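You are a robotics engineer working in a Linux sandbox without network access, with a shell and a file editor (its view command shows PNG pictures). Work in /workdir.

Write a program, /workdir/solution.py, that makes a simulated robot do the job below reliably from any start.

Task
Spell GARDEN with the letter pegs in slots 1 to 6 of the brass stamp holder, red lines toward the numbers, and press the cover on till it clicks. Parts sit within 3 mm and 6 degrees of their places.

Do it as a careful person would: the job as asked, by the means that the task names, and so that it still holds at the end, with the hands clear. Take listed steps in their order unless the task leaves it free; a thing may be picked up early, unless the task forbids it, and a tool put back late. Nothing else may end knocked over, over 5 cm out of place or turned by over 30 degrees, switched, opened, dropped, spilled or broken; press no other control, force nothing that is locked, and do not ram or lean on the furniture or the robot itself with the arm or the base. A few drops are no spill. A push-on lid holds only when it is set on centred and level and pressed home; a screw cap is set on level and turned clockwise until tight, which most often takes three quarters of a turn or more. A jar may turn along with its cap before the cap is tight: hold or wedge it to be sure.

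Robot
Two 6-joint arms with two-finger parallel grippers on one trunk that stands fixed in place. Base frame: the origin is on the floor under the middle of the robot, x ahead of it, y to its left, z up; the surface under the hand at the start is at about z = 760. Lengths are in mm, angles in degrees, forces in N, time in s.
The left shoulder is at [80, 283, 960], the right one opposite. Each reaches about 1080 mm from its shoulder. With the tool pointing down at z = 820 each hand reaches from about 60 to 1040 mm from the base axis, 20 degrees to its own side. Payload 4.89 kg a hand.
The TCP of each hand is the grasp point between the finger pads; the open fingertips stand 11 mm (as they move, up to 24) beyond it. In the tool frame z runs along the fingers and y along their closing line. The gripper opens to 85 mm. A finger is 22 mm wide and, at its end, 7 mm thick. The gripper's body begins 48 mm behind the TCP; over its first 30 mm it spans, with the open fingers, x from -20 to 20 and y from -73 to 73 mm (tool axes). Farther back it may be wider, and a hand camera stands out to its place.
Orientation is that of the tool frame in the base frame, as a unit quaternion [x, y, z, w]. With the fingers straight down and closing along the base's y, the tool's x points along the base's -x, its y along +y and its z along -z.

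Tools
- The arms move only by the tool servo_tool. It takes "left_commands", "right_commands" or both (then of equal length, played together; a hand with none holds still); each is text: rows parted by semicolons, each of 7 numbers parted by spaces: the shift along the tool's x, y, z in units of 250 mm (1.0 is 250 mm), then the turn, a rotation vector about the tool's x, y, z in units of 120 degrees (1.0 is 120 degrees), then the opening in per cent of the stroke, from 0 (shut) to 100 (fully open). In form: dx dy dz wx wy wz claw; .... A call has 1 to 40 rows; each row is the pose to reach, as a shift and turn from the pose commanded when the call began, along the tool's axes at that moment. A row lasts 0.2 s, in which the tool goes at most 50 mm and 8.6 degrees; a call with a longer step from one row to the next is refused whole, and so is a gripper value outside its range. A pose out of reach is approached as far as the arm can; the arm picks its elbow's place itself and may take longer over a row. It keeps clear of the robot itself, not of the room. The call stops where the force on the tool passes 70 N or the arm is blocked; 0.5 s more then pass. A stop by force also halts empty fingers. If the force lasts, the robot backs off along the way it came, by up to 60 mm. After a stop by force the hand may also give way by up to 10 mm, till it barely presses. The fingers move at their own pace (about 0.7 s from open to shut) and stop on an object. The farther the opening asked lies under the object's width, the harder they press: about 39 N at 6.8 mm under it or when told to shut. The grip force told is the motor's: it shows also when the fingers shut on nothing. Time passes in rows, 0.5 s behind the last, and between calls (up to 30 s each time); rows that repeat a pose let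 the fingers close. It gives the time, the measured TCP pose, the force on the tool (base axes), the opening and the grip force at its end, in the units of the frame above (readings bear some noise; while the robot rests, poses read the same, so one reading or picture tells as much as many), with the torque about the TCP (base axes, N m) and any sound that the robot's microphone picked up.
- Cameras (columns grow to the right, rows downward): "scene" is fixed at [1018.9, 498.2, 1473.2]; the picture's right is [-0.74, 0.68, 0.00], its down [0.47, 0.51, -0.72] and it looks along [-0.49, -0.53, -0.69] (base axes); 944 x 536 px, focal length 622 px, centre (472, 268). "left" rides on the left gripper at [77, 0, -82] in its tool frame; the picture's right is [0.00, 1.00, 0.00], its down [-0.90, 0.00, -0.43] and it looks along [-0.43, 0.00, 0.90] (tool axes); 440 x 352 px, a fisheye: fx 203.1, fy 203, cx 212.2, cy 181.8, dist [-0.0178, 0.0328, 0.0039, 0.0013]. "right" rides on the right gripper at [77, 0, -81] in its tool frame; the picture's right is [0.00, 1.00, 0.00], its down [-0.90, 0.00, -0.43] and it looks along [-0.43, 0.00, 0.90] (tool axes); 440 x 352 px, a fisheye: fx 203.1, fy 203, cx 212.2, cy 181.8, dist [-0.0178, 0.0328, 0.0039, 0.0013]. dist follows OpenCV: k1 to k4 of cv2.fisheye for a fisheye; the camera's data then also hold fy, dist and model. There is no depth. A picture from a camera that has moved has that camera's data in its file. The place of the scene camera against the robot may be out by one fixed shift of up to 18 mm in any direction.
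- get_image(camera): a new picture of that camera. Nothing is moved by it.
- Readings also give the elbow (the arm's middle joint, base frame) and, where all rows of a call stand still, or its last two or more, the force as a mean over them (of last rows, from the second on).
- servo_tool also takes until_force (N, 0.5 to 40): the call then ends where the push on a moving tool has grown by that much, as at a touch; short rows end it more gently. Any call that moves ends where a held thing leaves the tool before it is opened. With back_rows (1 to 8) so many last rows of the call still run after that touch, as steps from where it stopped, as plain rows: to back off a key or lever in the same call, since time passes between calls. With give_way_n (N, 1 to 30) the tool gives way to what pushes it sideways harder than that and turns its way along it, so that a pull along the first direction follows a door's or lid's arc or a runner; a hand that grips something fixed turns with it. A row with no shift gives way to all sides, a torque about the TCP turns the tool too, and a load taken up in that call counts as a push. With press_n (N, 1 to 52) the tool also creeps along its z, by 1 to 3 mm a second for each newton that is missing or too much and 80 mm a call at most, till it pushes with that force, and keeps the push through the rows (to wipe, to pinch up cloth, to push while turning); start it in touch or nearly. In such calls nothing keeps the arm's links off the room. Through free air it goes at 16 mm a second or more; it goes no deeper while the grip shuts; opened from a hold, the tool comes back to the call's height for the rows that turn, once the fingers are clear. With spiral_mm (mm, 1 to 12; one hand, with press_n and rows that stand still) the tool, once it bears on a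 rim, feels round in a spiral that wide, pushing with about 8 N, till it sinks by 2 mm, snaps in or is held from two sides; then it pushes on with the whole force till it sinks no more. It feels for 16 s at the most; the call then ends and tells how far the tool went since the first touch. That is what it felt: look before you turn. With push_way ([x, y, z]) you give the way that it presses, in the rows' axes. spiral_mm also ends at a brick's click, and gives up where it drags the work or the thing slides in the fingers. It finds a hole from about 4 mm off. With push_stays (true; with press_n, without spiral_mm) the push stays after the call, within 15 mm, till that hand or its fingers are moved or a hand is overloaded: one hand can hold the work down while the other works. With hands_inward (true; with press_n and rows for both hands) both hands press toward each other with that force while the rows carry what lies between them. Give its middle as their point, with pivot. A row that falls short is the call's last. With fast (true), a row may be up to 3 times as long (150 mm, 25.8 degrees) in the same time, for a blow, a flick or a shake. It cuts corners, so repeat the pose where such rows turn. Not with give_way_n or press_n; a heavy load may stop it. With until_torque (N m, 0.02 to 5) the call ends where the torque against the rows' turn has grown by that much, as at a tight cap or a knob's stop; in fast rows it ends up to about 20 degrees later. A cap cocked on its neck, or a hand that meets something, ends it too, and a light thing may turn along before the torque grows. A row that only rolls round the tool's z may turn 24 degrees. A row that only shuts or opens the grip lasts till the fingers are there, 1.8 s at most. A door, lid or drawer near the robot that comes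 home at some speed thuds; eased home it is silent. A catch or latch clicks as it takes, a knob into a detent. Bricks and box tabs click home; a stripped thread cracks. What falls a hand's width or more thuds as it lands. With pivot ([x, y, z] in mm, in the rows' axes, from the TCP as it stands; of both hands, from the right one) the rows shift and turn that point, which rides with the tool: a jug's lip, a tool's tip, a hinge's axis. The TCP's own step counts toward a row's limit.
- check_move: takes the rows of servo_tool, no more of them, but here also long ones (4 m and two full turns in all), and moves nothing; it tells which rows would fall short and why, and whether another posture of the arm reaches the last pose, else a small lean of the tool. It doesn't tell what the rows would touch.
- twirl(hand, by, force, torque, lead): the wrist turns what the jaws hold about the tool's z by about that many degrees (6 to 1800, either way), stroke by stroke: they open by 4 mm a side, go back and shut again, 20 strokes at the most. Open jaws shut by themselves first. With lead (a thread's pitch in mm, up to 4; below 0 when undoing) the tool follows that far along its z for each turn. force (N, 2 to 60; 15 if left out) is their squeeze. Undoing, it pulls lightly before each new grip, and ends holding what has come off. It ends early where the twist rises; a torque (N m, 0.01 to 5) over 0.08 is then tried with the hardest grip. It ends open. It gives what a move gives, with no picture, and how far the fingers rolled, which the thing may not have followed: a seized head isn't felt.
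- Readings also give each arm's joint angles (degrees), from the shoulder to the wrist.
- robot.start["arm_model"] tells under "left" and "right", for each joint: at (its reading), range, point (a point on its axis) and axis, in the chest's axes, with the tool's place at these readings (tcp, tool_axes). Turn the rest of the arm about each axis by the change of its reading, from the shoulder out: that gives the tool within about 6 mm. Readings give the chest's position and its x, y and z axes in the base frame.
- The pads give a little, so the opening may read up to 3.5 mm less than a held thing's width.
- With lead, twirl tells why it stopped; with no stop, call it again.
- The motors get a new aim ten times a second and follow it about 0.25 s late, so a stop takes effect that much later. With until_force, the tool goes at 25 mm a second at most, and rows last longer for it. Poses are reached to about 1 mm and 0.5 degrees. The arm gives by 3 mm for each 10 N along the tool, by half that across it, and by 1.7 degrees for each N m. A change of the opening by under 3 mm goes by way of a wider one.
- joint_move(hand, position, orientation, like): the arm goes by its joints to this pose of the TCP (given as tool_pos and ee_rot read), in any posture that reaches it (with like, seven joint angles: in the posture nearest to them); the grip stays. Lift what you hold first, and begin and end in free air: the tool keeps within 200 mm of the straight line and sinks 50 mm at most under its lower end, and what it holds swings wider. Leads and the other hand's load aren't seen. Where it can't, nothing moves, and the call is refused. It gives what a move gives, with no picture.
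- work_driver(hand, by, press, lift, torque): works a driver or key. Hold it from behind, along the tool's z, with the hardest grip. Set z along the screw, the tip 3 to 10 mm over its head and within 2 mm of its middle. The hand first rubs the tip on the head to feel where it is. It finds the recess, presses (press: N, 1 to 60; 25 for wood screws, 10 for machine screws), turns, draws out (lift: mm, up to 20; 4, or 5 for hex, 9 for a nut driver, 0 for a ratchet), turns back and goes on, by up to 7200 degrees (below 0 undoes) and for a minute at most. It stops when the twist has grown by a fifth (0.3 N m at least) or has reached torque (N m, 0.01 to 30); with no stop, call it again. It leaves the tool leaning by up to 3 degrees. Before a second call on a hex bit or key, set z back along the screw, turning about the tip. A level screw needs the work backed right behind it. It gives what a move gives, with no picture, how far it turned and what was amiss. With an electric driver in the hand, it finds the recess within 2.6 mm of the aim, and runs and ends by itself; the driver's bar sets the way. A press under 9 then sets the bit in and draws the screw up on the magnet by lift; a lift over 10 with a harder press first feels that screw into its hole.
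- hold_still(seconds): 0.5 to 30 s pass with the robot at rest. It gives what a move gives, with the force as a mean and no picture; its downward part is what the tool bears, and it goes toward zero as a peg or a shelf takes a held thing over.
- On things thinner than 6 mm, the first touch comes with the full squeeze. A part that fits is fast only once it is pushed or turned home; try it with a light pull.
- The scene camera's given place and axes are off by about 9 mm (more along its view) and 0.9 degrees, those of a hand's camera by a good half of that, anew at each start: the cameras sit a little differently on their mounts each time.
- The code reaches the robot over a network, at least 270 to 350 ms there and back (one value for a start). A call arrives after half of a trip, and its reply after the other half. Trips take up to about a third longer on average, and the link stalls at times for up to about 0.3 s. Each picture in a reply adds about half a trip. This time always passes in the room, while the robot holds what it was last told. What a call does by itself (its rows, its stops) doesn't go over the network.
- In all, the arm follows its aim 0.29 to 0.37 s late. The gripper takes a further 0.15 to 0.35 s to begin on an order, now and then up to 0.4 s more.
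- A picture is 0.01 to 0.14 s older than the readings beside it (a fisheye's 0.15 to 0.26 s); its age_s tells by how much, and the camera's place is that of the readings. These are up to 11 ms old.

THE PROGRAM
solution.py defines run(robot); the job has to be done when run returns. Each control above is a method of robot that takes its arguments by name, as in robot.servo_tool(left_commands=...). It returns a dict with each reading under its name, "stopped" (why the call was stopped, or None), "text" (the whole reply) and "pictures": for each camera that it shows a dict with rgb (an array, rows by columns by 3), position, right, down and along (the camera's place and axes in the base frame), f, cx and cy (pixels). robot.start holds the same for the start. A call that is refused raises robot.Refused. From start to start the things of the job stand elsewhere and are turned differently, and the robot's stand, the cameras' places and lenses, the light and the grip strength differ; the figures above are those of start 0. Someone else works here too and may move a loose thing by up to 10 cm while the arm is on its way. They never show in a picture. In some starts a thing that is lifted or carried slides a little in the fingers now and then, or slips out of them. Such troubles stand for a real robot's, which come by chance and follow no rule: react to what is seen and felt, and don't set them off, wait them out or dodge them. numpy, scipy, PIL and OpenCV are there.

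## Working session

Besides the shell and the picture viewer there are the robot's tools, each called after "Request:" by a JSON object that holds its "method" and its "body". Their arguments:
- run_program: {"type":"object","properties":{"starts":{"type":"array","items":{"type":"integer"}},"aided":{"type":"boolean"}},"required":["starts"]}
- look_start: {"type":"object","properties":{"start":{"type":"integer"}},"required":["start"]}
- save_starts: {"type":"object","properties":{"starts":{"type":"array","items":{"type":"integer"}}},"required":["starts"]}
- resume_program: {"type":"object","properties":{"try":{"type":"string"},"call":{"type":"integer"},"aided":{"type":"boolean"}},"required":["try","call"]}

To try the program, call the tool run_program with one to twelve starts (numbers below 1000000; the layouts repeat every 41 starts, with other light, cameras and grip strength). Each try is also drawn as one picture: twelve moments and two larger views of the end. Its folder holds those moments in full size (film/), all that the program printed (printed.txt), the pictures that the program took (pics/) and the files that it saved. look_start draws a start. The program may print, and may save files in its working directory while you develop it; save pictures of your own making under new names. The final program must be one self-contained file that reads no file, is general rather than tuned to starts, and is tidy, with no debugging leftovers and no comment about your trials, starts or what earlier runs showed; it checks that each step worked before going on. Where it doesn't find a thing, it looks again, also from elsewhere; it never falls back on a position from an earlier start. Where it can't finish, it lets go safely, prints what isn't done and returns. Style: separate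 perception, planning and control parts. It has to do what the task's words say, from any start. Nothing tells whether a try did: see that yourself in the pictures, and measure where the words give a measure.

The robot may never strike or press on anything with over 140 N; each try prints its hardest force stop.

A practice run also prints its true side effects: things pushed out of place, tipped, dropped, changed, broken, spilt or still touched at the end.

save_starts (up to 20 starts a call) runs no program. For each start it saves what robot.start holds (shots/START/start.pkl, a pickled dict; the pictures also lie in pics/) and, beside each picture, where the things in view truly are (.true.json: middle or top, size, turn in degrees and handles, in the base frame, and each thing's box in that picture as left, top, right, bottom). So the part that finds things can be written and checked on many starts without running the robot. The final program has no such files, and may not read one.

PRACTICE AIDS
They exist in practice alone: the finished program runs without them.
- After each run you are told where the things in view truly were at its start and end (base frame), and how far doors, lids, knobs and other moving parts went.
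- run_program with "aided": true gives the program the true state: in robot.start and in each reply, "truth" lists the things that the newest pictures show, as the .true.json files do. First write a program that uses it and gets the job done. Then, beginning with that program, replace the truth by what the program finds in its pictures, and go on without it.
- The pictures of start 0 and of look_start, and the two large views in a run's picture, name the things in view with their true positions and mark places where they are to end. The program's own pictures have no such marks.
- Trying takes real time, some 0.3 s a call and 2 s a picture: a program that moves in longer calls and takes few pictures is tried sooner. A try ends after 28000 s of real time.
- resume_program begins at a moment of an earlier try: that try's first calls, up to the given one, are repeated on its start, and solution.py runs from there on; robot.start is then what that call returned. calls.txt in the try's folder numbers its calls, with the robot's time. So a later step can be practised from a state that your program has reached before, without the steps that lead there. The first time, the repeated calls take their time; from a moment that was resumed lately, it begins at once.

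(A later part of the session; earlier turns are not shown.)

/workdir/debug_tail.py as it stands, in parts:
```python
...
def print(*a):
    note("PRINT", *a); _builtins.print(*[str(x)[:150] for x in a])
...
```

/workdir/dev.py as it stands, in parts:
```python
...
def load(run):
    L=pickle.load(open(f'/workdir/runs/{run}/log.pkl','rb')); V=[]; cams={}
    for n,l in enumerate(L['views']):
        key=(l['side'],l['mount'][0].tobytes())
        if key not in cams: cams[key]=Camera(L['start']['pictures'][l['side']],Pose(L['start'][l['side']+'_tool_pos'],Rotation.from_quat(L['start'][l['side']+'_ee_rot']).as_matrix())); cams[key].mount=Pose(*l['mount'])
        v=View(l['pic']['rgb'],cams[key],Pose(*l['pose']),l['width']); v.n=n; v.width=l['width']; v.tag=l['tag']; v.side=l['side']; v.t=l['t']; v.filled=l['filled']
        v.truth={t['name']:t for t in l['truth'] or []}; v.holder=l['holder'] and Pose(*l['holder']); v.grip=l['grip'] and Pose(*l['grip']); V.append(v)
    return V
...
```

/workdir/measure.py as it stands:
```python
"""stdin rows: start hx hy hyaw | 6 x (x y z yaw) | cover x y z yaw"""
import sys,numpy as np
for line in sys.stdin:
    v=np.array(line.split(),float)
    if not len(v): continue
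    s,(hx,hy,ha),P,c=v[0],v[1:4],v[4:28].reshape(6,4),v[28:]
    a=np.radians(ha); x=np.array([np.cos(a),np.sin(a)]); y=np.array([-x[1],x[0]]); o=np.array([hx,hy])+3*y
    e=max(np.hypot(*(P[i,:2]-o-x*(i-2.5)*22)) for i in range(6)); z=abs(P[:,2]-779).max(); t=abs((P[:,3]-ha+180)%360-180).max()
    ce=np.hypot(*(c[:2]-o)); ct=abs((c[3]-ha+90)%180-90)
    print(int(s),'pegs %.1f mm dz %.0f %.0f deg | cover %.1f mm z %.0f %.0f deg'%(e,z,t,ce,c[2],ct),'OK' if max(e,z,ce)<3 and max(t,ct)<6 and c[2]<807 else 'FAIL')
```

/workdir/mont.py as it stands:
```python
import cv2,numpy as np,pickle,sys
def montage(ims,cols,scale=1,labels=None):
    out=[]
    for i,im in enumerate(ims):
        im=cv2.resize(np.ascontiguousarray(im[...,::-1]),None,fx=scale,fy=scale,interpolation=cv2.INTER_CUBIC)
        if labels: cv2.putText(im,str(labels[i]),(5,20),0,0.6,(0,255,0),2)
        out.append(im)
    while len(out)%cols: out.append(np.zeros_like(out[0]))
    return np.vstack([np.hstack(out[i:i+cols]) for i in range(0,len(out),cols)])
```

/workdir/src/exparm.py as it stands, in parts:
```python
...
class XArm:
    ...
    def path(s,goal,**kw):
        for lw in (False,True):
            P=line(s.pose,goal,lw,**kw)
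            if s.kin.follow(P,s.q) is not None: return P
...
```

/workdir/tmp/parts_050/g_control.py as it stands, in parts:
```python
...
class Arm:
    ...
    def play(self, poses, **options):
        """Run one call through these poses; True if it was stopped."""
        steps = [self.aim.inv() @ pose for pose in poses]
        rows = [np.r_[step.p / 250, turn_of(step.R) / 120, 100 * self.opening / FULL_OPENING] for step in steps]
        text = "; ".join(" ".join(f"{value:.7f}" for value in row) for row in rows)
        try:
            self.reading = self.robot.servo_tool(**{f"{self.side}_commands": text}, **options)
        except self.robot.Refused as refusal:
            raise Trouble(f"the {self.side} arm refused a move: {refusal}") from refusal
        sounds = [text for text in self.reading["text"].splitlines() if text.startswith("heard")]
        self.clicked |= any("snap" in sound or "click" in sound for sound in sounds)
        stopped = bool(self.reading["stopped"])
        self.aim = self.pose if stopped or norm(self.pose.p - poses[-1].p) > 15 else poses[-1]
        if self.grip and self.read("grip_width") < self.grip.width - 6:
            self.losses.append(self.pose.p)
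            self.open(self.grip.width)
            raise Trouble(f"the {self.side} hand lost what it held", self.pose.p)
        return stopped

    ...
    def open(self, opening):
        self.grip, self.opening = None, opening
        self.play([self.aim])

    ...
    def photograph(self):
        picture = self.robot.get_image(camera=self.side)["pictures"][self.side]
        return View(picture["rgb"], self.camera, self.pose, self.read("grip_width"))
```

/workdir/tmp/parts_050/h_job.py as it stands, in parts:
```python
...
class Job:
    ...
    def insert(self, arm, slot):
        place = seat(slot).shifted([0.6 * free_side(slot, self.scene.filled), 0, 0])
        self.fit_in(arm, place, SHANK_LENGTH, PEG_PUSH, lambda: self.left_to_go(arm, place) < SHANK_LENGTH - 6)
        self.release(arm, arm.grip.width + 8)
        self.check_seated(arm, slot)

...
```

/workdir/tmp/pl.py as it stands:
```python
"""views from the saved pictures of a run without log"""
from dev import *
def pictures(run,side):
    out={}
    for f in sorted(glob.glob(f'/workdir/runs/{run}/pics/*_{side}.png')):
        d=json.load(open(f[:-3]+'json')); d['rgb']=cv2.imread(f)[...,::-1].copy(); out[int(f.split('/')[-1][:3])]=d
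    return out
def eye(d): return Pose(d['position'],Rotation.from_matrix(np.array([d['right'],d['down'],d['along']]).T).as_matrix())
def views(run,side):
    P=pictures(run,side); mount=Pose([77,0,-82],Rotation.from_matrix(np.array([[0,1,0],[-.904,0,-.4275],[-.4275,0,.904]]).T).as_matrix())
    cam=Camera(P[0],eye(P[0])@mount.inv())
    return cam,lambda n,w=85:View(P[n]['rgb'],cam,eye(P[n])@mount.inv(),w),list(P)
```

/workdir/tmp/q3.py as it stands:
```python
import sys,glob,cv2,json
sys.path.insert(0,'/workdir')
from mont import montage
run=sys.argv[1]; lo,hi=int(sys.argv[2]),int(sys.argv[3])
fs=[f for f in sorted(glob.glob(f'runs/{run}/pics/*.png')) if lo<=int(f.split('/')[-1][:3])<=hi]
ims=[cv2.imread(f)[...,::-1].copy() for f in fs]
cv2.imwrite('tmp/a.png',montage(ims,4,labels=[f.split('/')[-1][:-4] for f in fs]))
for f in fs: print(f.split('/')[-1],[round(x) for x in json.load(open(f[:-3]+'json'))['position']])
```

```bash
cd /workdir; cat > tmp/end_050.txt <<'E'
3000 682 -79 52 646 -120 779 53 660 -103 779 52 673 -85 779 53 687 -68 779 53 700 -51 779 52 714 -33 779 53 680 -77 805 -127
3001 652 179 34 605 151 779 34 623 164 779 34 642 176 779 34 660 188 779 34 678 200 779 33 696 213 779 34 651 182 805 34
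3002 632 140 13 578 130 779 13 599 136 779 13 621 141 779 13 642 146 779 13 663 151 779 13 685 155 779 13 631 143 805 -167
3003 667 -63 -77 658 -9 779 -78 663 -31 779 -78 668 -52 779 -77 672 -74 779 -78 678 -95 779 -78 683 -117 779 -77 670 -63 805 -77
3004 647 30 -49 613 74 779 -49 628 57 779 -49 642 41 779 -50 656 23 779 -49 671 7 779 -49 685 -10 779 -49 649 32 805 131
3005 638 167 25 587 146 779 25 607 156 779 25 627 165 779 25 647 174 779 24 667 183 779 25 687 192 779 25 637 169 805 24
3006 624 72 -28 577 100 779 -27 596 90 779 -28 616 80 779 -28 635 69 779 -28 654 60 779 -28 674 49 779 -28 625 75 805 153
3007 563 -19 -148 611 8 779 -148 592 -4 779 -148 573 -16 779 -148 555 -28 779 -148 536 -39 779 -148 518 -51 779 -148 564 -21 805 32
3008 625 8 -165 679 20 779 -164 657 14 779 -165 636 7 779 -165 615 2 779 -165 593 -4 779 -165 572 -10 779 -165 625 5 805 15
3009 654 22 166 707 7 779 166 685 11 779 166 664 17 779 166 643 22 779 167 621 28 779 166 600 33 779 166 653 20 805 -14
3010 703 94 132 738 52 779 133 723 68 779 132 708 84 779 132 693 100 779 133 679 117 779 133 664 133 779 132 701 92 805 -47
3011 688 205 167 741 190 779 168 720 194 779 168 698 199 779 167 677 204 779 167 656 209 779 168 634 214 779 167 688 202 805 167
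E
python measure.py < tmp/end_050.txt
```

```text
3000 pegs 1.0 mm dz 0 1 deg | cover 0.4 mm z 805 1 deg OK
3001 pegs 1.0 mm dz 0 1 deg | cover 0.8 mm z 805 0 deg OK
3002 pegs 0.8 mm dz 0 0 deg | cover 0.3 mm z 805 0 deg OK
3003 pegs 1.3 mm dz 0 1 deg | cover 0.7 mm z 805 0 deg OK
3004 pegs 0.8 mm dz 0 1 deg | cover 0.3 mm z 805 0 deg OK
3005 pegs 1.1 mm dz 0 1 deg | cover 0.8 mm z 805 1 deg OK
3006 pegs 1.0 mm dz 0 1 deg | cover 0.5 mm z 805 1 deg OK
3007 pegs 1.0 mm dz 0 0 deg | cover 0.8 mm z 805 0 deg OK
3008 pegs 1.1 mm dz 0 1 deg | cover 0.8 mm z 805 0 deg OK
3009 pegs 1.3 mm dz 0 1 deg | cover 1.0 mm z 805 0 deg OK
3010 pegs 1.0 mm dz 0 1 deg | cover 0.2 mm z 805 1 deg OK
3011 pegs 1.0 mm dz 0 1 deg | cover 0.7 mm z 805 0 deg OK
```

Request:
{"method": "run_program", "body": {"starts": [3012,3013,3014,3015,3016,3017,3018,3019,3020,3021,3022,3023], "aided": false}}

```text
start 3012: the program ran to its end; ended at 528 s after 221 calls; force stops 0; side effects: none; picture: runs/051_start3012/film.png
truly, at the start (base frame, mm): stamp holder middle [650.0, -58.0, 777.0], turned -21.0 degrees; letter g peg middle [624.0, 84.0, 770.0], turned -86.0 degrees; letter a peg middle [574.0, 59.0, 778.0], turned 88.0 degrees; letter r peg middle [609.0, -192.0, 786.0], turned -132.0 degrees; letter d peg middle [560.0, 213.0, 786.0], turned -111.0 degrees; letter e peg middle [633.0, 47.0, 778.0], turned -172.0 degrees; letter n peg middle [702.0, -191.0, 786.0], turned -158.0 degrees; clear cover middle [745.0, -359.0, 789.0], turned 155.0 degrees; letter b peg middle [575.0, -290.0, 786.0], turned 93.0 degrees; second letter board middle [630.0, -290.0, 764.0], turned -90.0 degrees; square acrylic block middle [802.0, -222.0, 770.0], turned -77.0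 degrees; letter t peg middle [628.0, 244.0, 786.0], turned -16.0 degrees; long lettering stamp middle [802.0, -222.0, 764.0], turned 103.0 degrees; letter s peg middle [684.0, 199.0, 786.0], turned 165.0 degrees; first letter board middle [627.0, 211.0, 764.0], turned -100.0 degrees; ink pad lid middle [864.0, -328.0, 766.0], turned -4.0 degrees
truly, at the end (base frame, mm): stamp holder middle [651.0, -60.0, 777.0], turned -23.0 degrees; letter g peg middle [601.0, -36.0, 779.0], turned -23.0 degrees; letter a peg middle [622.0, -44.0, 779.0], turned -23.0 degrees; letter r peg middle [642.0, -53.0, 779.0], turned -23.0 degrees; letter d peg middle [662.0, -61.0, 779.0], turned -23.0 degrees; letter e peg middle [683.0, -69.0, 779.0], turned -23.0 degrees; letter n peg middle [703.0, -78.0, 779.0], turned -21.0 degrees; clear cover middle [652.0, -57.0, 805.0], turned 157.0 degrees; letter b peg middle [575.0, -290.0, 786.0], turned 93.0 degrees; second letter board middle [630.0, -290.0, 764.0], turned -90.0 degrees; letter t peg middle [628.0, 244.0, 786.0], turned -16.0 degrees; white tag middle [790.0, -660.0, 760.0], turned -96.0 degrees; first letter board middle [627.0, 211.0, 764.0], turned -100.0 degrees; letter s peg middle [684.0, 199.0, 786.0], turned 165.0 degrees
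set_letter: the peg is not where it was
GARDEN is set and the cover has clicked on.

start 3013: the program ran to its end; ended at 3583 s after 1259 calls; force stops 0; side effects: none; picture: runs/051_start3013/film.png
truly, at the start (base frame, mm): stamp holder middle [700.0, -75.0, 777.0], turned -89.0 degrees; letter g peg middle [730.0, 178.0, 770.0], turned 176.0 degrees; letter a peg middle [696.0, 74.0, 786.0], turned 165.0 degrees; letter r peg middle [585.0, -182.0, 778.0], turned -173.0 degrees; letter d peg middle [605.0, 252.0, 786.0], turned -111.0 degrees; letter e peg middle [645.0, 296.0, 773.0], turned 20.0 degrees; letter n peg middle [607.0, -305.0, 786.0], turned 177.0 degrees; clear cover middle [654.0, -328.0, 793.0], turned -81.0 degrees; letter t peg middle [603.0, 184.0, 786.0], turned -11.0 degrees; letter b peg middle [555.0, -343.0, 786.0], turned 102.0 degrees; letter s peg middle [662.0, 145.0, 786.0], turned 170.0 degrees; first letter board middle [605.0, 152.0, 764.0], turned -95.0 degrees; second letter board middle [610.0, -335.0, 764.0], turned -81.0 degrees; square acrylic block middle [802.0, -222.0, 770.0], turned -77.0 degrees; long lettering stamp middle [802.0, -222.0, 764.0], turned 103.0 degrees; ink pad lid middle [864.0, -328.0, 766.0], turned -4.0 degrees
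truly, at the end (base frame, mm): stamp holder middle [700.0, -75.0, 777.0], turned -89.0 degrees; letter g peg middle [587.0, 155.0, 778.0], turned 65.0 degrees; letter a peg middle [703.0, -41.0, 779.0], turned -89.0 degrees; letter r peg middle [702.0, -63.0, 779.0], turned -89.0 degrees; letter d peg middle [703.0, -86.0, 779.0], turned -90.0 degrees; letter e peg middle [703.0, -108.0, 779.0], turned -89.0 degrees; letter n peg middle [703.0, -130.0, 779.0], turned -90.0 degrees; clear cover middle [654.0, -328.0, 793.0], turned -81.0 degrees; letter b peg middle [555.0, -343.0, 786.0], turned 102.0 degrees; second letter board middle [610.0, -335.0, 764.0], turned -81.0 degrees; white tag middle [790.0, -660.0, 760.0], turned -96.0 degrees; letter t peg middle [603.0, 185.0, 786.0], turned -12.0 degrees; first letter board middle [605.0, 152.0, 764.0], turned -95.0 degrees
truly, parts that move: heat tool switch slides from 0 (shut) to 12 (open) mm: 0 at the start, 0 to 0 on the way, 0 at the end
set_letter: the left hand lost what it held
set_letter: the peg G is not to be seen
set_letter: the peg G is not to be seen
set_letter: the peg G is not to be seen
set_letter: the peg G is not to be seen
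set_letter: the peg is not where it was
set_letter: the peg G is not to be seen
set_letter: the peg G is not to be seen
set_letter: the peg G is not to be seen
set_letter: the peg G is not to be seen
set_letter: the peg G is not to be seen
set_letter: the peg G is not to be seen
set_letter: the peg G is not to be seen
set_letter: the peg G is not to be seen
set_letter: the peg G is not to be seen
set_letter: the peg G is not to be seen
Not done: G is not in slot 1; the cover is not on

start 3014: the program ran to its end; ended at 660 s after 253 calls; force stops 0; side effects: none; picture: runs/051_start3014/film.png
truly, at the start (base frame, mm): stamp holder middle [632.0, 7.0, 777.0], turned -179.0 degrees; letter g peg middle [481.0, 311.0, 770.0], turned -178.0 degrees; letter a peg middle [722.0, 394.0, 773.0], turned -7.0 degrees; letter r peg middle [756.0, -226.0, 773.0], turned -90.0 degrees; letter d peg middle [537.0, 190.0, 786.0], turned 156.0 degrees; letter e peg middle [663.0, 192.0, 786.0], turned 179.0 degrees; letter n peg middle [591.0, -274.0, 786.0], turned 7.0 degrees; clear cover middle [650.0, -142.0, 789.0], turned 99.0 degrees; letter s peg middle [674.0, 256.0, 786.0], turned 165.0 degrees; letter t peg middle [618.0, 300.0, 786.0], turned -16.0 degrees; first letter board middle [618.0, 268.0, 764.0], turned -100.0 degrees; letter b peg middle [557.0, -175.0, 786.0], turned 91.0 degrees; second letter board middle [612.0, -177.0, 764.0], turned -92.0 degrees; square acrylic block middle [802.0, -122.0, 770.0], turned -77.0 degrees; long lettering stamp middle [802.0, -122.0, 764.0], turned 103.0 degrees; ink pad lid middle [864.0, -228.0, 766.0], turned -4.0 degrees
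truly, at the end (base frame, mm): stamp holder middle [660.0, 50.0, 777.0], turned -175.0 degrees; letter g peg middle [715.0, 51.0, 779.0], turned -175.0 degrees; letter a peg middle [693.0, 49.0, 779.0], turned -176.0 degrees; letter r peg middle [671.0, 48.0, 779.0], turned -175.0 degrees; letter d peg middle [649.0, 46.0, 779.0], turned -175.0 degrees; letter e peg middle [627.0, 44.0, 779.0], turned -175.0 degrees; letter n peg middle [605.0, 42.0, 779.0], turned -175.0 degrees; clear cover middle [660.0, 47.0, 805.0], turned -175.0 degrees; letter t peg middle [618.0, 300.0, 786.0], turned -16.0 degrees; first letter board middle [618.0, 268.0, 764.0], turned -100.0 degrees; white tag middle [790.0, -560.0, 760.0], turned -96.0 degrees; letter s peg middle [674.0, 256.0, 786.0], turned 165.0 degrees; letter b peg middle [557.0, -175.0, 786.0], turned 91.0 degrees; second letter board middle [612.0, -177.0, 764.0], turned -92.0 degrees; heat tool switch middle [910.0, -571.0, 820.0], slid to 0.0 (shut 0.0, open 12.0)
truly, parts that move: heat tool switch slides from 0 (shut) to 12 (open) mm: 0 at the start, 0 to 0 on the way, 0 at the end
GARDEN is set and the cover has clicked on.

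start 3015: the program ran to its end; ended at 633 s after 255 calls; force stops 0; side effects: none; picture: runs/051_start3015/film.png
truly, at the start (base frame, mm): stamp holder middle [675.0, -81.0, 777.0], turned 137.0 degrees; letter g peg middle [645.0, 277.0, 786.0], turned -84.0 degrees; letter a peg middle [821.0, 232.0, 773.0], turned -169.0 degrees; letter r peg middle [605.0, -340.0, 786.0], turned 90.0 degrees; letter d peg middle [541.0, 110.0, 773.0], turned 93.0 degrees; letter e peg middle [707.0, 105.0, 786.0], turned 56.0 degrees; letter n peg middle [534.0, -193.0, 770.0], turned 174.0 degrees; clear cover middle [730.0, -309.0, 793.0], turned -85.0 degrees; letter b peg middle [625.0, -290.0, 786.0], turned 93.0 degrees; second letter board middle [680.0, -290.0, 764.0], turned -90.0 degrees; letter t peg middle [680.0, 231.0, 786.0], turned -6.0 degrees; first letter board middle [685.0, 199.0, 764.0], turned -90.0 degrees; letter s peg middle [743.0, 197.0, 786.0], turned 175.0 degrees; square acrylic block middle [852.0, -222.0, 770.0], turned -77.0 degrees; long lettering stamp middle [852.0, -222.0, 764.0], turned 103.0 degrees; ink pad lid middle [914.0, -328.0, 766.0], turned -4.0 degrees
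truly, at the end (base frame, mm): stamp holder middle [674.0, -81.0, 777.0], turned 138.0 degrees; letter g peg middle [713.0, -120.0, 779.0], turned 138.0 degrees; letter a peg middle [697.0, -105.0, 779.0], turned 138.0 degrees; letter r peg middle [681.0, -90.0, 779.0], turned 137.0 degrees; letter d peg middle [664.0, -76.0, 779.0], turned 138.0 degrees; letter e peg middle [648.0, -60.0, 779.0], turned 138.0 degrees; letter n peg middle [631.0, -46.0, 779.0], turned 137.0 degrees; clear cover middle [672.0, -83.0, 805.0], turned -42.0 degrees; letter b peg middle [625.0, -290.0, 786.0], turned 93.0 degrees; second letter board middle [680.0, -290.0, 764.0], turned -90.0 degrees; letter t peg middle [680.0, 231.0, 786.0], turned -6.0 degrees; white tag middle [840.0, -660.0, 760.0], turned -96.0 degrees; first letter board middle [685.0, 199.0, 764.0], turned -90.0 degrees
set_letter: the right hand lost what it held
GARDEN is set and the cover has clicked on.

start 3016: the program ran to its end; ended at 446 s after 184 calls; force stops 0; side effects: none; picture: runs/051_start3016/film.png
truly, at the start (base frame, mm): stamp holder middle [655.0, -46.0, 777.0], turned -62.0 degrees; letter g peg middle [709.0, 154.0, 786.0], turned -130.0 degrees; letter a peg middle [546.0, 136.0, 786.0], turned -121.0 degrees; letter r peg middle [533.0, -242.0, 786.0], turned -30.0 degrees; letter d peg middle [743.0, 172.0, 778.0], turned 118.0 degrees; letter e peg middle [566.0, 281.0, 786.0], turned -111.0 degrees; letter n peg middle [481.0, -381.0, 773.0], turned 153.0 degrees; clear cover middle [698.0, -387.0, 789.0], turned -10.0 degrees; letter s peg middle [684.0, 210.0, 786.0], turned 173.0 degrees; letter t peg middle [622.0, 246.0, 786.0], turned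 -8.0 degrees; letter b peg middle [575.0, -290.0, 786.0], turned 93.0 degrees; first letter board middle [626.0, 214.0, 764.0], turned -92.0 degrees; second letter board middle [630.0, -290.0, 764.0], turned -90.0 degrees; square acrylic block middle [802.0, -222.0, 770.0], turned -77.0 degrees; long lettering stamp middle [802.0, -222.0, 764.0], turned 103.0 degrees; ink pad lid middle [864.0, -328.0, 766.0], turned -4.0 degrees
truly, at the end (base frame, mm): stamp holder middle [655.0, -46.0, 777.0], turned -61.0 degrees; letter g peg middle [631.0, 4.0, 779.0], turned -61.0 degrees; letter a peg middle [641.0, -15.0, 779.0], turned -62.0 degrees; letter r peg middle [652.0, -34.0, 779.0], turned -61.0 degrees; letter d peg middle [663.0, -54.0, 779.0], turned -61.0 degrees; letter e peg middle [673.0, -73.0, 779.0], turned -61.0 degrees; letter n peg middle [684.0, -93.0, 779.0], turned -62.0 degrees; clear cover middle [657.0, -44.0, 805.0], turned -61.0 degrees; letter b peg middle [575.0, -290.0, 786.0], turned 93.0 degrees; second letter board middle [630.0, -290.0, 764.0], turned -90.0 degrees; letter t peg middle [622.0, 246.0, 786.0], turned -8.0 degrees; white tag middle [790.0, -660.0, 760.0], turned -96.0 degrees; first letter board middle [626.0, 214.0, 764.0], turned -92.0 degrees; letter s peg middle [684.0, 210.0, 786.0], turned 173.0 degrees
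set_letter: the peg is not as it was read
GARDEN is set and the cover has clicked on.

start 3017: the program ran to its end; ended at 478 s after 191 calls; force stops 0; side effects: none; picture: runs/051_start3017/film.png
truly, at the start (base frame, mm): stamp holder middle [629.0, -36.0, 777.0], turned 127.0 degrees; letter g peg middle [611.0, 133.0, 786.0], turned -145.0 degrees; letter a peg middle [629.0, 329.0, 773.0], turned -162.0 degrees; letter r peg middle [516.0, -395.0, 778.0], turned 57.0 degrees; letter d peg middle [567.0, 267.0, 786.0], turned 173.0 degrees; letter e peg middle [681.0, 111.0, 786.0], turned 30.0 degrees; letter n peg middle [589.0, -327.0, 786.0], turned -39.0 degrees; clear cover middle [664.0, -401.0, 785.0], turned 3.0 degrees; letter t peg middle [632.0, 207.0, 786.0], turned -1.0 degrees; letter s peg middle [698.0, 179.0, 786.0], turned -180.0 degrees; first letter board middle [640.0, 175.0, 764.0], turned -85.0 degrees; letter b peg middle [552.0, -282.0, 786.0], turned 91.0 degrees; second letter board middle [607.0, -284.0, 764.0], turned -92.0 degrees; square acrylic block middle [802.0, -222.0, 770.0], turned -77.0 degrees; long lettering stamp middle [802.0, -222.0, 764.0], turned 103.0 degrees; ink pad lid middle [864.0, -328.0, 766.0], turned -4.0 degrees
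truly, at the end (base frame, mm): stamp holder middle [629.0, -37.0, 777.0], turned 127.0 degrees; letter g peg middle [660.0, -82.0, 779.0], turned 127.0 degrees; letter a peg middle [646.0, -65.0, 779.0], turned 127.0 degrees; letter r peg middle [633.0, -47.0, 779.0], turned 127.0 degrees; letter d peg middle [620.0, -30.0, 779.0], turned 127.0 degrees; letter e peg middle [607.0, -12.0, 779.0], turned 127.0 degrees; letter n peg middle [593.0, 6.0, 779.0], turned 126.0 degrees; clear cover middle [626.0, -39.0, 805.0], turned -53.0 degrees; letter b peg middle [552.0, -282.0, 786.0], turned 91.0 degrees; second letter board middle [607.0, -284.0, 764.0], turned -92.0 degrees; white tag middle [790.0, -660.0, 760.0], turned -96.0 degrees; letter t peg middle [632.0, 207.0, 786.0], turned -1.0 degrees; first letter board middle [640.0, 175.0, 764.0], turned -85.0 degrees; letter s peg middle [698.0, 179.0, 786.0], turned -180.0 degrees
GARDEN is set and the cover has clicked on.

start 3018: the program ran to its end; ended at 607 s after 234 calls; force stops 0; side effects: none; picture: runs/051_start3018/film.png
truly, at the start (base frame, mm): stamp holder middle [623.0, 129.0, 777.0], turned -153.0 degrees; letter g peg middle [679.0, 419.0, 786.0], turned -65.0 degrees; letter a peg middle [582.0, 291.0, 786.0], turned 68.0 degrees; letter r peg middle [524.0, -274.0, 770.0], turned -95.0 degrees; letter d peg middle [488.0, 261.0, 770.0], turned 165.0 degrees; letter e peg middle [501.0, 328.0, 770.0], turned 33.0 degrees; letter n peg middle [592.0, -83.0, 786.0], turned -119.0 degrees; clear cover middle [680.0, -248.0, 789.0], turned 127.0 degrees; letter b peg middle [553.0, -142.0, 786.0], turned 89.0 degrees; second letter board middle [608.0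, -145.0, 764.0], turned -94.0 degrees; letter t peg middle [638.0, 356.0, 786.0], turned -10.0 degrees; square acrylic block middle [802.0, -72.0, 770.0], turned -77.0 degrees; long lettering stamp middle [802.0, -72.0, 764.0], turned 103.0 degrees; first letter board middle [641.0, 324.0, 764.0], turned -94.0 degrees; letter s peg middle [699.0, 318.0, 786.0], turned 171.0 degrees; ink pad lid middle [864.0, -178.0, 766.0], turned -4.0 degrees
truly, at the end (base frame, mm): stamp holder middle [623.0, 129.0, 777.0], turned -153.0 degrees; letter g peg middle [673.0, 151.0, 779.0], turned -153.0 degrees; letter a peg middle [654.0, 141.0, 779.0], turned -153.0 degrees; letter r peg middle [634.0, 131.0, 779.0], turned -153.0 degrees; letter d peg middle [615.0, 121.0, 779.0], turned -153.0 degrees; letter e peg middle [595.0, 111.0, 779.0], turned -153.0 degrees; letter n peg middle [575.0, 101.0, 779.0], turned -153.0 degrees; clear cover middle [624.0, 126.0, 805.0], turned -153.0 degrees; letter t peg middle [638.0, 356.0, 786.0], turned -10.0 degrees; first letter board middle [641.0, 324.0, 764.0], turned -94.0 degrees; letter s peg middle [699.0, 318.0, 786.0], turned 171.0 degrees; white tag middle [790.0, -510.0, 760.0], turned -96.0 degrees; letter b peg middle [553.0, -142.0, 786.0], turned 89.0 degrees; heat tool switch middle [910.0, -521.0, 820.0], slid to 0.0 (shut 0.0, open 12.0)
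truly, parts that move: heat tool switch slides from 0 (shut) to 12 (open) mm: 0 at the start, 0 to 0 on the way, 0 at the end
set_letter: the peg is not where it was
GARDEN is set and the cover has clicked on.

start 3019: the program ran to its end; ended at 404 s after 171 calls; force stops 0; side effects: none; picture: runs/051_start3019/film.png
truly, at the start (base frame, mm): stamp holder middle [643.0, -87.0, 777.0], turned 169.0 degrees; letter g peg middle [557.0, 239.0, 786.0], turned -81.0 degrees; letter a peg middle [709.0, 282.0, 786.0], turned -61.0 degrees; letter r peg middle [608.0, -321.0, 786.0], turned -151.0 degrees; letter d peg middle [574.0, 158.0, 786.0], turned 16.0 degrees; letter e peg middle [505.0, 246.0, 778.0], turned 98.0 degrees; letter n peg middle [702.0, -332.0, 786.0], turned 13.0 degrees; clear cover middle [652.0, -296.0, 793.0], turned -87.0 degrees; letter t peg middle [625.0, 232.0, 786.0], turned -14.0 degrees; letter b peg middle [553.0, -301.0, 786.0], turned 96.0 degrees; letter s peg middle [683.0, 190.0, 786.0], turned 167.0 degrees; second letter board middle [608.0, -298.0, 764.0], turned -87.0 degrees; first letter board middle [626.0, 200.0, 764.0], turned -98.0 degrees; square acrylic block middle [802.0, -222.0, 770.0], turned -77.0 degrees; long lettering stamp middle [802.0, -222.0, 764.0], turned 103.0 degrees; 11 Janvier 1896 date stamp middle [994.0, 234.0, 769.0], turned -80.0 degrees
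truly, at the end (base frame, mm): stamp holder middle [643.0, -87.0, 777.0], turned 169.0 degrees; letter g peg middle [696.0, -100.0, 779.0], turned 169.0 degrees; letter a peg middle [674.0, -96.0, 779.0], turned 169.0 degrees; letter r peg middle [653.0, -92.0, 779.0], turned 169.0 degrees; letter d peg middle [631.0, -88.0, 779.0], turned 170.0 degrees; letter e peg middle [610.0, -84.0, 779.0], turned 170.0 degrees; letter n peg middle [588.0, -80.0, 779.0], turned 169.0 degrees; clear cover middle [642.0, -90.0, 805.0], turned -11.0 degrees; letter b peg middle [553.0, -301.0, 786.0], turned 96.0 degrees; second letter board middle [608.0, -298.0, 764.0], turned -87.0 degrees; letter t peg middle [625.0, 232.0, 786.0], turned -14.0 degrees; white tag middle [790.0, -660.0, 760.0], turned -96.0 degrees; first letter board middle [626.0, 200.0, 764.0], turned -98.0 degrees; letter s peg middle [683.0, 190.0, 786.0], turned 167.0 degrees
GARDEN is set and the cover has clicked on.

start 3020: the program ran to its end; ended at 2737 s after 1001 calls; force stops 0; side effects: wd r on the floor; picture: runs/051_start3020/film.png
truly, at the start (base frame, mm): stamp holder middle [625.0, -13.0, 777.0], turned -146.0 degrees; letter g peg middle [652.0, 309.0, 786.0], turned -159.0 degrees; letter a peg middle [653.0, 206.0, 786.0], turned -21.0 degrees; letter r peg middle [567.0, -395.0, 770.0], turned -85.0 degrees; letter d peg middle [546.0, 185.0, 786.0], turned 31.0 degrees; letter e peg middle [525.0, 308.0, 786.0], turned -170.0 degrees; letter n peg middle [479.0, -146.0, 773.0], turned 83.0 degrees; clear cover middle [675.0, -240.0, 793.0], turned -90.0 degrees; letter t peg middle [606.0, 294.0, 786.0], turned -2.0 degrees; letter s peg middle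 [671.0, 264.0, 786.0], turned 179.0 degrees; first letter board middle [613.0, 262.0, 764.0], turned -86.0 degrees; letter b peg middle [575.0, -240.0, 786.0], turned 93.0 degrees; second letter board middle [630.0, -240.0, 764.0], turned -90.0 degrees; square acrylic block middle [802.0, -172.0, 770.0], turned -77.0 degrees; long lettering stamp middle [802.0, -172.0, 764.0], turned 103.0 degrees
truly, at the end (base frame, mm): stamp holder middle [625.0, -13.0, 777.0], turned -146.0 degrees; letter g peg middle [672.0, 16.0, 779.0], turned -146.0 degrees; letter a peg middle [653.0, 3.0, 779.0], turned -146.0 degrees; letter d peg middle [617.0, -21.0, 779.0], turned -146.0 degrees; letter e peg middle [599.0, -34.0, 779.0], turned -146.0 degrees; letter n peg middle [581.0, -46.0, 779.0], turned -147.0 degrees; clear cover middle [675.0, -240.0, 793.0], turned -90.0 degrees; letter t peg middle [606.0, 294.0, 786.0], turned -2.0 degrees; letter b peg middle [574.0, -240.0, 786.0], turned 87.0 degrees; first letter board middle [613.0, 262.0, 764.0], turned -86.0 degrees; letter s peg middle [671.0, 264.0, 786.0], turned 179.0 degrees; white tag middle [790.0, -610.0, 760.0], turned -96.0 degrees; second letter board middle [630.0, -240.0, 764.0], turned -90.0 degrees
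truly, parts that move: heat tool switch slides from 0 (shut) to 12 (open) mm: 0 at the start, 0 to 0 on the way, 0 at the end; blocks drawer slides from 0 (shut) to 125 (open) mm: 0 at the start, 0 to 0 on the way, 0 at the end; inks drawer slides from 0 (shut) to 125 (open) mm: 0 at the start, 0 to 0 on the way, 0 at the end
set_letter: the right hand lost what it held
set_letter: the peg R is not to be seen
set_letter: the peg R is not to be seen
set_letter: the peg R is not to be seen
set_letter: the peg R is not to be seen
set_letter: the peg R is not to be seen
set_letter: the peg R is not to be seen
set_letter: the peg R is not to be seen
set_letter: the peg R is not to be seen
set_letter: the peg R is not to be seen
set_letter: the peg R is not to be seen
set_letter: the peg R is not to be seen
set_letter: the peg R is not to be seen
set_letter: the peg R is not to be seen
set_letter: the peg R is not to be seen
Not done: R is not in slot 3; the cover is not on

start 3021: the program ran to its end; ended at 470 s after 186 calls; force stops 0; side effects: none; picture: runs/051_start3021/film.png
truly, at the start (base frame, mm): stamp holder middle [701.0, -42.0, 777.0], turned -143.0 degrees; letter g peg middle [583.0, 228.0, 786.0], turned 93.0 degrees; letter a peg middle [724.0, 66.0, 778.0], turned -72.0 degrees; letter r peg middle [672.0, -255.0, 786.0], turned -177.0 degrees; letter d peg middle [710.0, 257.0, 786.0], turned 10.0 degrees; letter e peg middle [593.0, 69.0, 770.0], turned -41.0 degrees; letter n peg middle [665.0, -402.0, 786.0], turned -124.0 degrees; clear cover middle [721.0, -307.0, 793.0], turned -92.0 degrees; letter b peg middle [621.0, -304.0, 786.0], turned 91.0 degrees; second letter board middle [676.0, -305.0, 764.0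], turned -92.0 degrees; square acrylic block middle [852.0, -222.0, 770.0], turned -77.0 degrees; long lettering stamp middle [852.0, -222.0, 764.0], turned 103.0 degrees; letter t peg middle [648.0, 233.0, 786.0], turned -3.0 degrees; ink pad lid middle [914.0, -328.0, 766.0], turned -4.0 degrees; letter s peg middle [713.0, 203.0, 786.0], turned 178.0 degrees; first letter board middle [655.0, 202.0, 764.0], turned -87.0 degrees
truly, at the end (base frame, mm): stamp holder middle [701.0, -42.0, 777.0], turned -143.0 degrees; letter g peg middle [746.0, -11.0, 779.0], turned -143.0 degrees; letter a peg middle [729.0, -25.0, 779.0], turned -143.0 degrees; letter r peg middle [711.0, -38.0, 779.0], turned -143.0 degrees; letter d peg middle [694.0, -51.0, 779.0], turned -143.0 degrees; letter e peg middle [676.0, -64.0, 779.0], turned -143.0 degrees; letter n peg middle [658.0, -77.0, 779.0], turned -143.0 degrees; clear cover middle [702.0, -44.0, 805.0], turned -143.0 degrees; letter b peg middle [621.0, -304.0, 786.0], turned 91.0 degrees; second letter board middle [676.0, -305.0, 764.0], turned -92.0 degrees; letter t peg middle [648.0, 233.0, 786.0], turned -3.0 degrees; first letter board middle [655.0, 202.0, 764.0], turned -87.0 degrees; white tag middle [840.0, -660.0, 760.0], turned -96.0 degrees; letter s peg middle [713.0, 203.0, 786.0], turned 178.0 degrees
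GARDEN is set and the cover has clicked on.

start 3022: the program ran to its end; ended at 495 s after 195 calls; force stops 0; side effects: none; picture: runs/051_start3022/film.png
truly, at the start (base frame, mm): stamp holder middle [668.0, 4.0, 777.0], turned -78.0 degrees; letter g peg middle [533.0, 228.0, 786.0], turned -126.0 degrees; letter a peg middle [539.0, 107.0, 778.0], turned -59.0 degrees; letter r peg middle [627.0, -191.0, 786.0], turned 24.0 degrees; letter d peg middle [596.0, 331.0, 786.0], turned 49.0 degrees; letter e peg middle [569.0, 295.0, 786.0], turned -150.0 degrees; letter n peg middle [528.0, -279.0, 786.0], turned 41.0 degrees; clear cover middle [698.0, -319.0, 789.0], turned 153.0 degrees; letter b peg middle [559.0, -235.0, 786.0], turned 86.0 degrees; second letter board middle [614.0, -241.0, 764.0], turned -97.0 degrees; square acrylic block middle [802.0, -172.0, 770.0], turned -77.0 degrees; long lettering stamp middle [802.0, -172.0, 764.0], turned 103.0 degrees; letter t peg middle [627.0, 302.0, 786.0], turned -11.0 degrees; letter s peg middle [686.0, 263.0, 786.0], turned 170.0 degrees; first letter board middle [629.0, 270.0, 764.0], turned -95.0 degrees; ink pad lid middle [864.0, -278.0, 766.0], turned -4.0 degrees
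truly, at the end (base frame, mm): stamp holder middle [668.0, 3.0, 777.0], turned -78.0 degrees; letter g peg middle [659.0, 58.0, 779.0], turned -78.0 degrees; letter a peg middle [663.0, 36.0, 779.0], turned -78.0 degrees; letter r peg middle [668.0, 15.0, 779.0], turned -78.0 degrees; letter d peg middle [673.0, -7.0, 779.0], turned -78.0 degrees; letter e peg middle [678.0, -28.0, 779.0], turned -78.0 degrees; letter n peg middle [682.0, -50.0, 779.0], turned -78.0 degrees; clear cover middle [671.0, 4.0, 805.0], turned 102.0 degrees; letter t peg middle [627.0, 302.0, 786.0], turned -11.0 degrees; letter b peg middle [559.0, -235.0, 786.0], turned 86.0 degrees; first letter board middle [629.0, 270.0, 764.0], turned -95.0 degrees; white tag middle [790.0, -610.0, 760.0], turned -96.0 degrees; letter s peg middle [686.0, 263.0, 786.0], turned 170.0 degrees; second letter board middle [614.0, -241.0, 764.0], turned -97.0 degrees
truly, parts that move: heat tool switch slides from 0 (shut) to 12 (open) mm: 0 at the start, 0 to 0 on the way, 0 at the end
GARDEN is set and the cover has clicked on.

start 3023: the program ran to its end; ended at 563 s after 225 calls; force stops 0; side effects: none; picture: runs/051_start3023/film.png
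truly, at the start (base frame, mm): stamp holder middle [706.0, 104.0, 777.0], turned -163.0 degrees; letter g peg middle [606.0, 316.0, 786.0], turned -49.0 degrees; letter a peg middle [704.0, 447.0, 773.0], turned -160.0 degrees; letter r peg middle [627.0, -92.0, 786.0], turned 91.0 degrees; letter d peg middle [586.0, 426.0, 773.0], turned 166.0 degrees; letter e peg middle [621.0, 210.0, 786.0], turned 104.0 degrees; letter n peg middle [644.0, -251.0, 786.0], turned 125.0 degrees; clear cover middle [698.0, -181.0, 793.0], turned -91.0 degrees; letter b peg middle [598.0, -179.0, 786.0], turned 92.0 degrees; second letter board middle [653.0, -180.0, 764.0], turned -91.0 degrees; letter t peg middle [671.0, 325.0, 786.0], turned 5.0 degrees; first letter board middle [682.0, 294.0, 764.0], turned -79.0 degrees; letter s peg middle [740.0, 303.0, 786.0], turned -174.0 degrees; square acrylic block middle [852.0, -72.0, 770.0], turned -77.0 degrees; long lettering stamp middle [852.0, -72.0, 764.0], turned 103.0 degrees
truly, at the end (base frame, mm): stamp holder middle [706.0, 104.0, 777.0], turned -163.0 degrees; letter g peg middle [760.0, 117.0, 779.0], turned -164.0 degrees; letter a peg middle [739.0, 111.0, 779.0], turned -163.0 degrees; letter r peg middle [717.0, 105.0, 779.0], turned -163.0 degrees; letter d peg middle [696.0, 98.0, 779.0], turned -163.0 degrees; letter e peg middle [675.0, 92.0, 779.0], turned -163.0 degrees; letter n peg middle [654.0, 85.0, 779.0], turned -163.0 degrees; clear cover middle [707.0, 101.0, 805.0], turned -163.0 degrees; letter t peg middle [671.0, 325.0, 786.0], turned 5.0 degrees; first letter board middle [682.0, 294.0, 764.0], turned -79.0 degrees; letter s peg middle [740.0, 303.0, 786.0], turned -174.0 degrees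; white tag middle [840.0, -510.0, 760.0], turned -96.0 degrees; letter b peg middle [598.0, -179.0, 786.0], turned 92.0 degrees; second letter board middle [653.0, -180.0, 764.0], turned -91.0 degrees
truly, parts that move: heat tool switch slides from 0 (shut) to 12 (open) mm: 0 at the start, 0 to 0 on the way, 0 at the end
set_letter: the peg is not where it was
GARDEN is set and the cover has clicked on.
```

```bash
cd /workdir; ls runs/051_start3013/pics/*.png | head -60 | xargs -n1 basename | tr '\n' ' '; echo; sed -n 50,110p runs/051_start3013/calls.txt | tr '\n' ';' | sed 's/servo_tool/m/g; s/get_image/PIC/g'; python tmp/q3.py 051_start3013 70 125
```

```text
000_left.png 000_right.png 000_scene.png 004_left.png 006_left.png 009_left.png 011_left.png 014_left.png 016_left.png 019_left.png 022_left.png 026_left.png 029_left.png 031_left.png 034_left.png 036_left.png 039_left.png 041_left.png 045_right.png 048_right.png 050_right.png 053_right.png 055_right.png 058_right.png 062_right.png 065_right.png 067_right.png 070_right.png 072_right.png 077_left.png 082_left.png 085_left.png 087_left.png 090_left.png 092_left.png 094_left.png 097_left.png 099_left.png 1001_right.png 1005_left.png 1007_left.png 1009_left.png 1012_right.png 1015_left.png 1017_left.png 1019_left.png 101_left.png 1021_left.png 1023_left.png 1025_left.png 1028_right.png 1030_right.png 1032_right.png 1034_right.png 1036_right.png 103_left.png 1040_left.png 1043_left.png 1045_left.png 1047_left.png 
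50 102.2 s PIC;51 104.8 s m;52 105.2 s PIC;53 107.9 s m;54 108.3 s PIC;55 111.0 s m;56 111.3 s PIC;57 142.0 s m;58 147.3 s m;59 149.0 s m;60 149.4 s PIC;61 154.9 s m;62 160.1 s m;63 162.1 s m;64 162.6 s PIC;65 167.4 s m;66 167.8 s PIC;67 172.6 s m;68 173.1 s PIC;69 178.2 s m;70 178.7 s PIC;71 183.3 s m;72 183.7 s PIC;73 186.4 s m;74 186.8 s PIC;75 190.0 s m;76 190.3 s PIC;77 193.2 s m;78 193.6 s PIC;79 196.5 s m;80 196.9 s PIC;81 199.5 s m;82 199.9 s PIC;83 202.9 s m;84 206.5 s m;85 206.9 s PIC;86 210.0 s m;87 210.4 s PIC;88 213.2 s m;89 213.6 s PIC;90 216.6 s m;91 216.9 s PIC;92 219.8 s m;93 220.2 s PIC;94 250.7 s m;95 256.0 s m;96 257.6 s m;97 258.1 s PIC;98 263.5 s m;99 268.8 s m;100 270.8 s m;101 271.2 s PIC;102 277.1 s m;103 282.4 s m;104 284.6 s m;105 285.0 s PIC;106 290.5 s m;107 295.8 s m;108 297.4 s m;109 297.8 s PIC;110 302.9 s m;070_right.png [533, -340, 1004]
072_right.png [724, -340, 1007]
077_left.png [792, 121, 910]
082_left.png [798, 217, 910]
085_left.png [667, 373, 910]
087_left.png [655, 273, 941]
090_left.png [580, 345, 910]
092_left.png [631, -21, 999]
094_left.png [491, 154, 1003]
097_left.png [779, 151, 1000]
099_left.png [630, 350, 1002]
1001_right.png [810, -340, 985]
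1005_left.png [664, 186, 914]
1007_left.png [576, 132, 940]
1009_left.png [585, 236, 914]
1012_right.png [694, -74, 942]
1015_left.png [573, -20, 937]
1017_left.png [434, 152, 933]
1019_left.png [723, 151, 934]
101_left.png [492, 541, 1004]
1021_left.png [572, 350, 934]
1023_left.png [433, 542, 935]
1025_left.png [651, 563, 935]
1028_right.png [422, -39, 936]
1030_right.png [711, -42, 937]
1032_right.png [565, -240, 935]
1034_right.png [422, -460, 938]
1036_right.png [661, -460, 936]
103_left.png [710, 562, 1000]
1040_left.png [662, 188, 914]
1043_left.png [581, 135, 939]
1045_left.png [584, 238, 916]
1047_left.png [736, 61, 1001]
1049_left.png [545, 61, 1002]
1051_left.png [544, 251, 1001]
1053_left.png [734, 249, 1001]
1055_left.png [736, 443, 1000]
1057_left.png [544, 443, 1002]
1060_right.png [722, -129, 1007]
1062_right.png [535, -131, 1008]
1064_right.png [534, -343, 1004]
1066_right.png [726, -338, 1003]
1070_left.png [660, 192, 913]
1072_left.png [580, 132, 941]
1074_left.png [576, 238, 915]
1076_left.png [644, -19, 953]
1078_left.png [505, 152, 953]
107_right.png [480, -41, 1006]
1080_left.png [794, 150, 954]
1082_left.png [646, 352, 952]
1084_left.png [505, 541, 954]
1086_left.png [725, 562, 954]
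1089_right.png [496, -39, 958]
1091_right.png [785, -43, 958]
1093_right.png [635, -240, 958]
1095_right.png [495, -461, 958]
1097_right.png [736, -461, 956]
109_right.png [768, -40, 1005]
1102_left.png [660, 191, 914]
1104_left.png [579, 133, 941]
1106_left.png [578, 237, 915]
1108_left.png [764, 86, 975]
1110_left.png [630, 62, 976]
1112_left.png [631, 252, 973]
1114_left.png [804, 254, 977]
1116_left.png [821, 439, 976]
1118_left.png [631, 444, 976]
111_right.png [622, -241, 1004]
1121_right.png [769, -146, 987]
1123_right.png [622, -132, 981]
1125_right.png [622, -339, 985]
1127_right.png [812, -342, 983]
1131_left.png [662, 185, 915]
1133_left.png [577, 132, 942]
1135_left.png [585, 237, 915]
1137_left.png [573, -20, 934]
1139_left.png [434, 149, 936]
1141_left.png [722, 154, 935]
1143_left.png [575, 351, 934]
1145_left.png [431, 540, 935]
1147_left.png [653, 560, 933]
114_right.png [479, -463, 1007]
1150_right.png [423, -42, 936]
1152_right.png [711, -41, 936]
1154_right.png [562, -241, 936]
1156_right.png [419, -460, 937]
1158_right.png [663, -460, 936]
1163_left.png [666, 191, 917]
1165_left.png [581, 134, 941]
1167_left.png [583, 238, 915]
116_right.png [720, -458, 1004]
1170_right.png [479, -289, 927]
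1172_right.png [574, -343, 940]
1174_right.png [482, -397, 927]
1177_left.png [736, 63, 1000]
1179_left.png [546, 61, 1000]
1181_left.png [544, 250, 1002]
1183_left.png [734, 249, 1002]
1185_left.png [738, 440, 999]
1187_left.png [544, 441, 1004]
1190_right.png [723, -131, 1005]
1192_right.png [535, -132, 1008]
1194_right.png [533, -340, 1005]
1196_right.png [724, -342, 1004]
1200_left.png [658, 194, 916]
1202_left.png [580, 132, 941]
1204_left.png [575, 237, 916]
1206_left.png [644, -19, 955]
1208_left.png [504, 150, 952]
1210_left.png [795, 152, 953]
1212_left.png [644, 352, 952]
1214_left.png [503, 541, 952]
1216_left.png [725, 562, 956]
1219_right.png [493, -40, 958]
121_left.png [790, 125, 906]
1221_right.png [784, -40, 957]
1224_right.png [635, -241, 958]
1226_right.png [496, -462, 957]
1228_right.png [734, -460, 958]
1232_left.png [662, 192, 914]
1234_left.png [580, 132, 940]
1236_left.png [578, 238, 915]
1238_left.png [765, 88, 975]
1240_left.png [631, 60, 976]
1242_left.png [632, 250, 976]
1244_left.png [804, 256, 976]
1246_left.png [819, 440, 976]
1248_left.png [630, 442, 975]
1251_right.png [771, -143, 980]
1253_right.png [622, -131, 984]
1255_right.png [622, -341, 982]
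1257_right.png [811, -340, 983]
```

View /workdir/tmp/a.png

```text
read_image /workdir/tmp/a.png failed: ret.returncode=1, ret.stderr=b'convert: the picture is 1760x11616 pixels; each side may be at most 4096\n'
```

```bash
cd /workdir; cat > tmp/q3.py <<'E'
import sys,glob,cv2,json
sys.path.insert(0,'/workdir')
from mont import montage
run=sys.argv[1]; lo,hi=int(sys.argv[2]),int(sys.argv[3])
num=lambda f:int(f.split('/')[-1].split('_')[0])
fs=sorted((f for f in glob.glob(f'runs/{run}/pics/*.png') if lo<=num(f)<=hi),key=num)[:12]
ims=[cv2.imread(f)[...,::-1].copy() for f in fs]
cv2.imwrite('tmp/a.png',montage(ims,4,labels=[f.split('/')[-1][:-4] for f in fs]))
print([(num(f),[round(x) for x in json.load(open(f[:-3]+'json'))['position']]) for f in fs])
E
sed -i "s/out\[int(f.split('\/')\[-1\]\[:3\])\]=d/out[int(f.split('\/')[-1].split('_')[0])]=d/" tmp/pl.py; grep -n "out\[" tmp/pl.py; python tmp/q3.py 051_start3013 77 175;  sed -n 110,150p runs/051_start3013/calls.txt | tr '\n' ';' | sed 's/servo_tool/m/g; s/get_image/PIC/g'; ls runs/051_start3013/pics/*.png | xargs -n1 basename | sort -n | sed -n 44,75p | tr '\n' ' '; python tmp/q3.py 051_start3013 116 175
```

```text
6:        d=json.load(open(f[:-3]+'json')); d['rgb']=cv2.imread(f)[...,::-1].copy(); out[int(f.split('/')[-1].split('_')[0])]=d
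[(77, [792, 121, 910]), (82, [798, 217, 910]), (85, [667, 373, 910]), (87, [655, 273, 941]), (90, [580, 345, 910]), (92, [631, -21, 999]), (94, [491, 154, 1003]), (97, [779, 151, 1000]), (99, [630, 350, 1002]), (101, [492, 541, 1004]), (103, [710, 562, 1000]), (107, [480, -41, 1006])]
110 302.9 s m;111 303.3 s PIC;112 308.1 s m;113 308.5 s PIC;114 313.6 s m;115 314.0 s PIC;116 318.3 s m;117 318.7 s PIC;118 323.3 s m;119 323.8 s PIC;120 328.6 s m;121 329.0 s PIC;122 335.3 s m;123 337.0 s m;124 337.4 s PIC;125 342.9 s m;126 348.1 s m;127 350.2 s m;128 350.6 s PIC;129 356.4 s m;130 358.5 s m;131 362.1 s m;132 362.5 s PIC;133 367.2 s m;134 367.6 s PIC;135 372.4 s m;136 372.9 s PIC;137 377.4 s m;138 381.6 s m;139 382.1 s PIC;140 386.7 s m;141 387.1 s PIC;142 392.0 s m;143 392.4 s PIC;144 397.7 s m;145 400.9 s m;146 401.3 s PIC;147 405.7 s m;148 406.1 s PIC;149 411.0 s m;150 411.4 s PIC;114_right.png 116_right.png 121_left.png 126_left.png 131_left.png 135_left.png 138_left.png 140_left.png 142_left.png 144_left.png 147_left.png 149_left.png 152_left.png 157_left.png 162_right.png 164_right.png 166_right.png 170_left.png 172_left.png 174_left.png 177_right.png 180_right.png 182_right.png 184_right.png 186_right.png 188_right.png 192_left.png 194_left.png 196_left.png 198_left.png 201_left.png 203_left.png [(116, [720, -458, 1004]), (121, [790, 125, 906]), (126, [801, 219, 907]), (131, [968, 583, 921]), (135, [946, 675, 921]), (138, [669, 374, 910]), (140, [654, 273, 940]), (142, [578, 345, 910]), (144, [596, 192, 923]), (147, [688, 145, 942]), (149, [593, 99, 924]), (152, [792, 123, 908])]
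```

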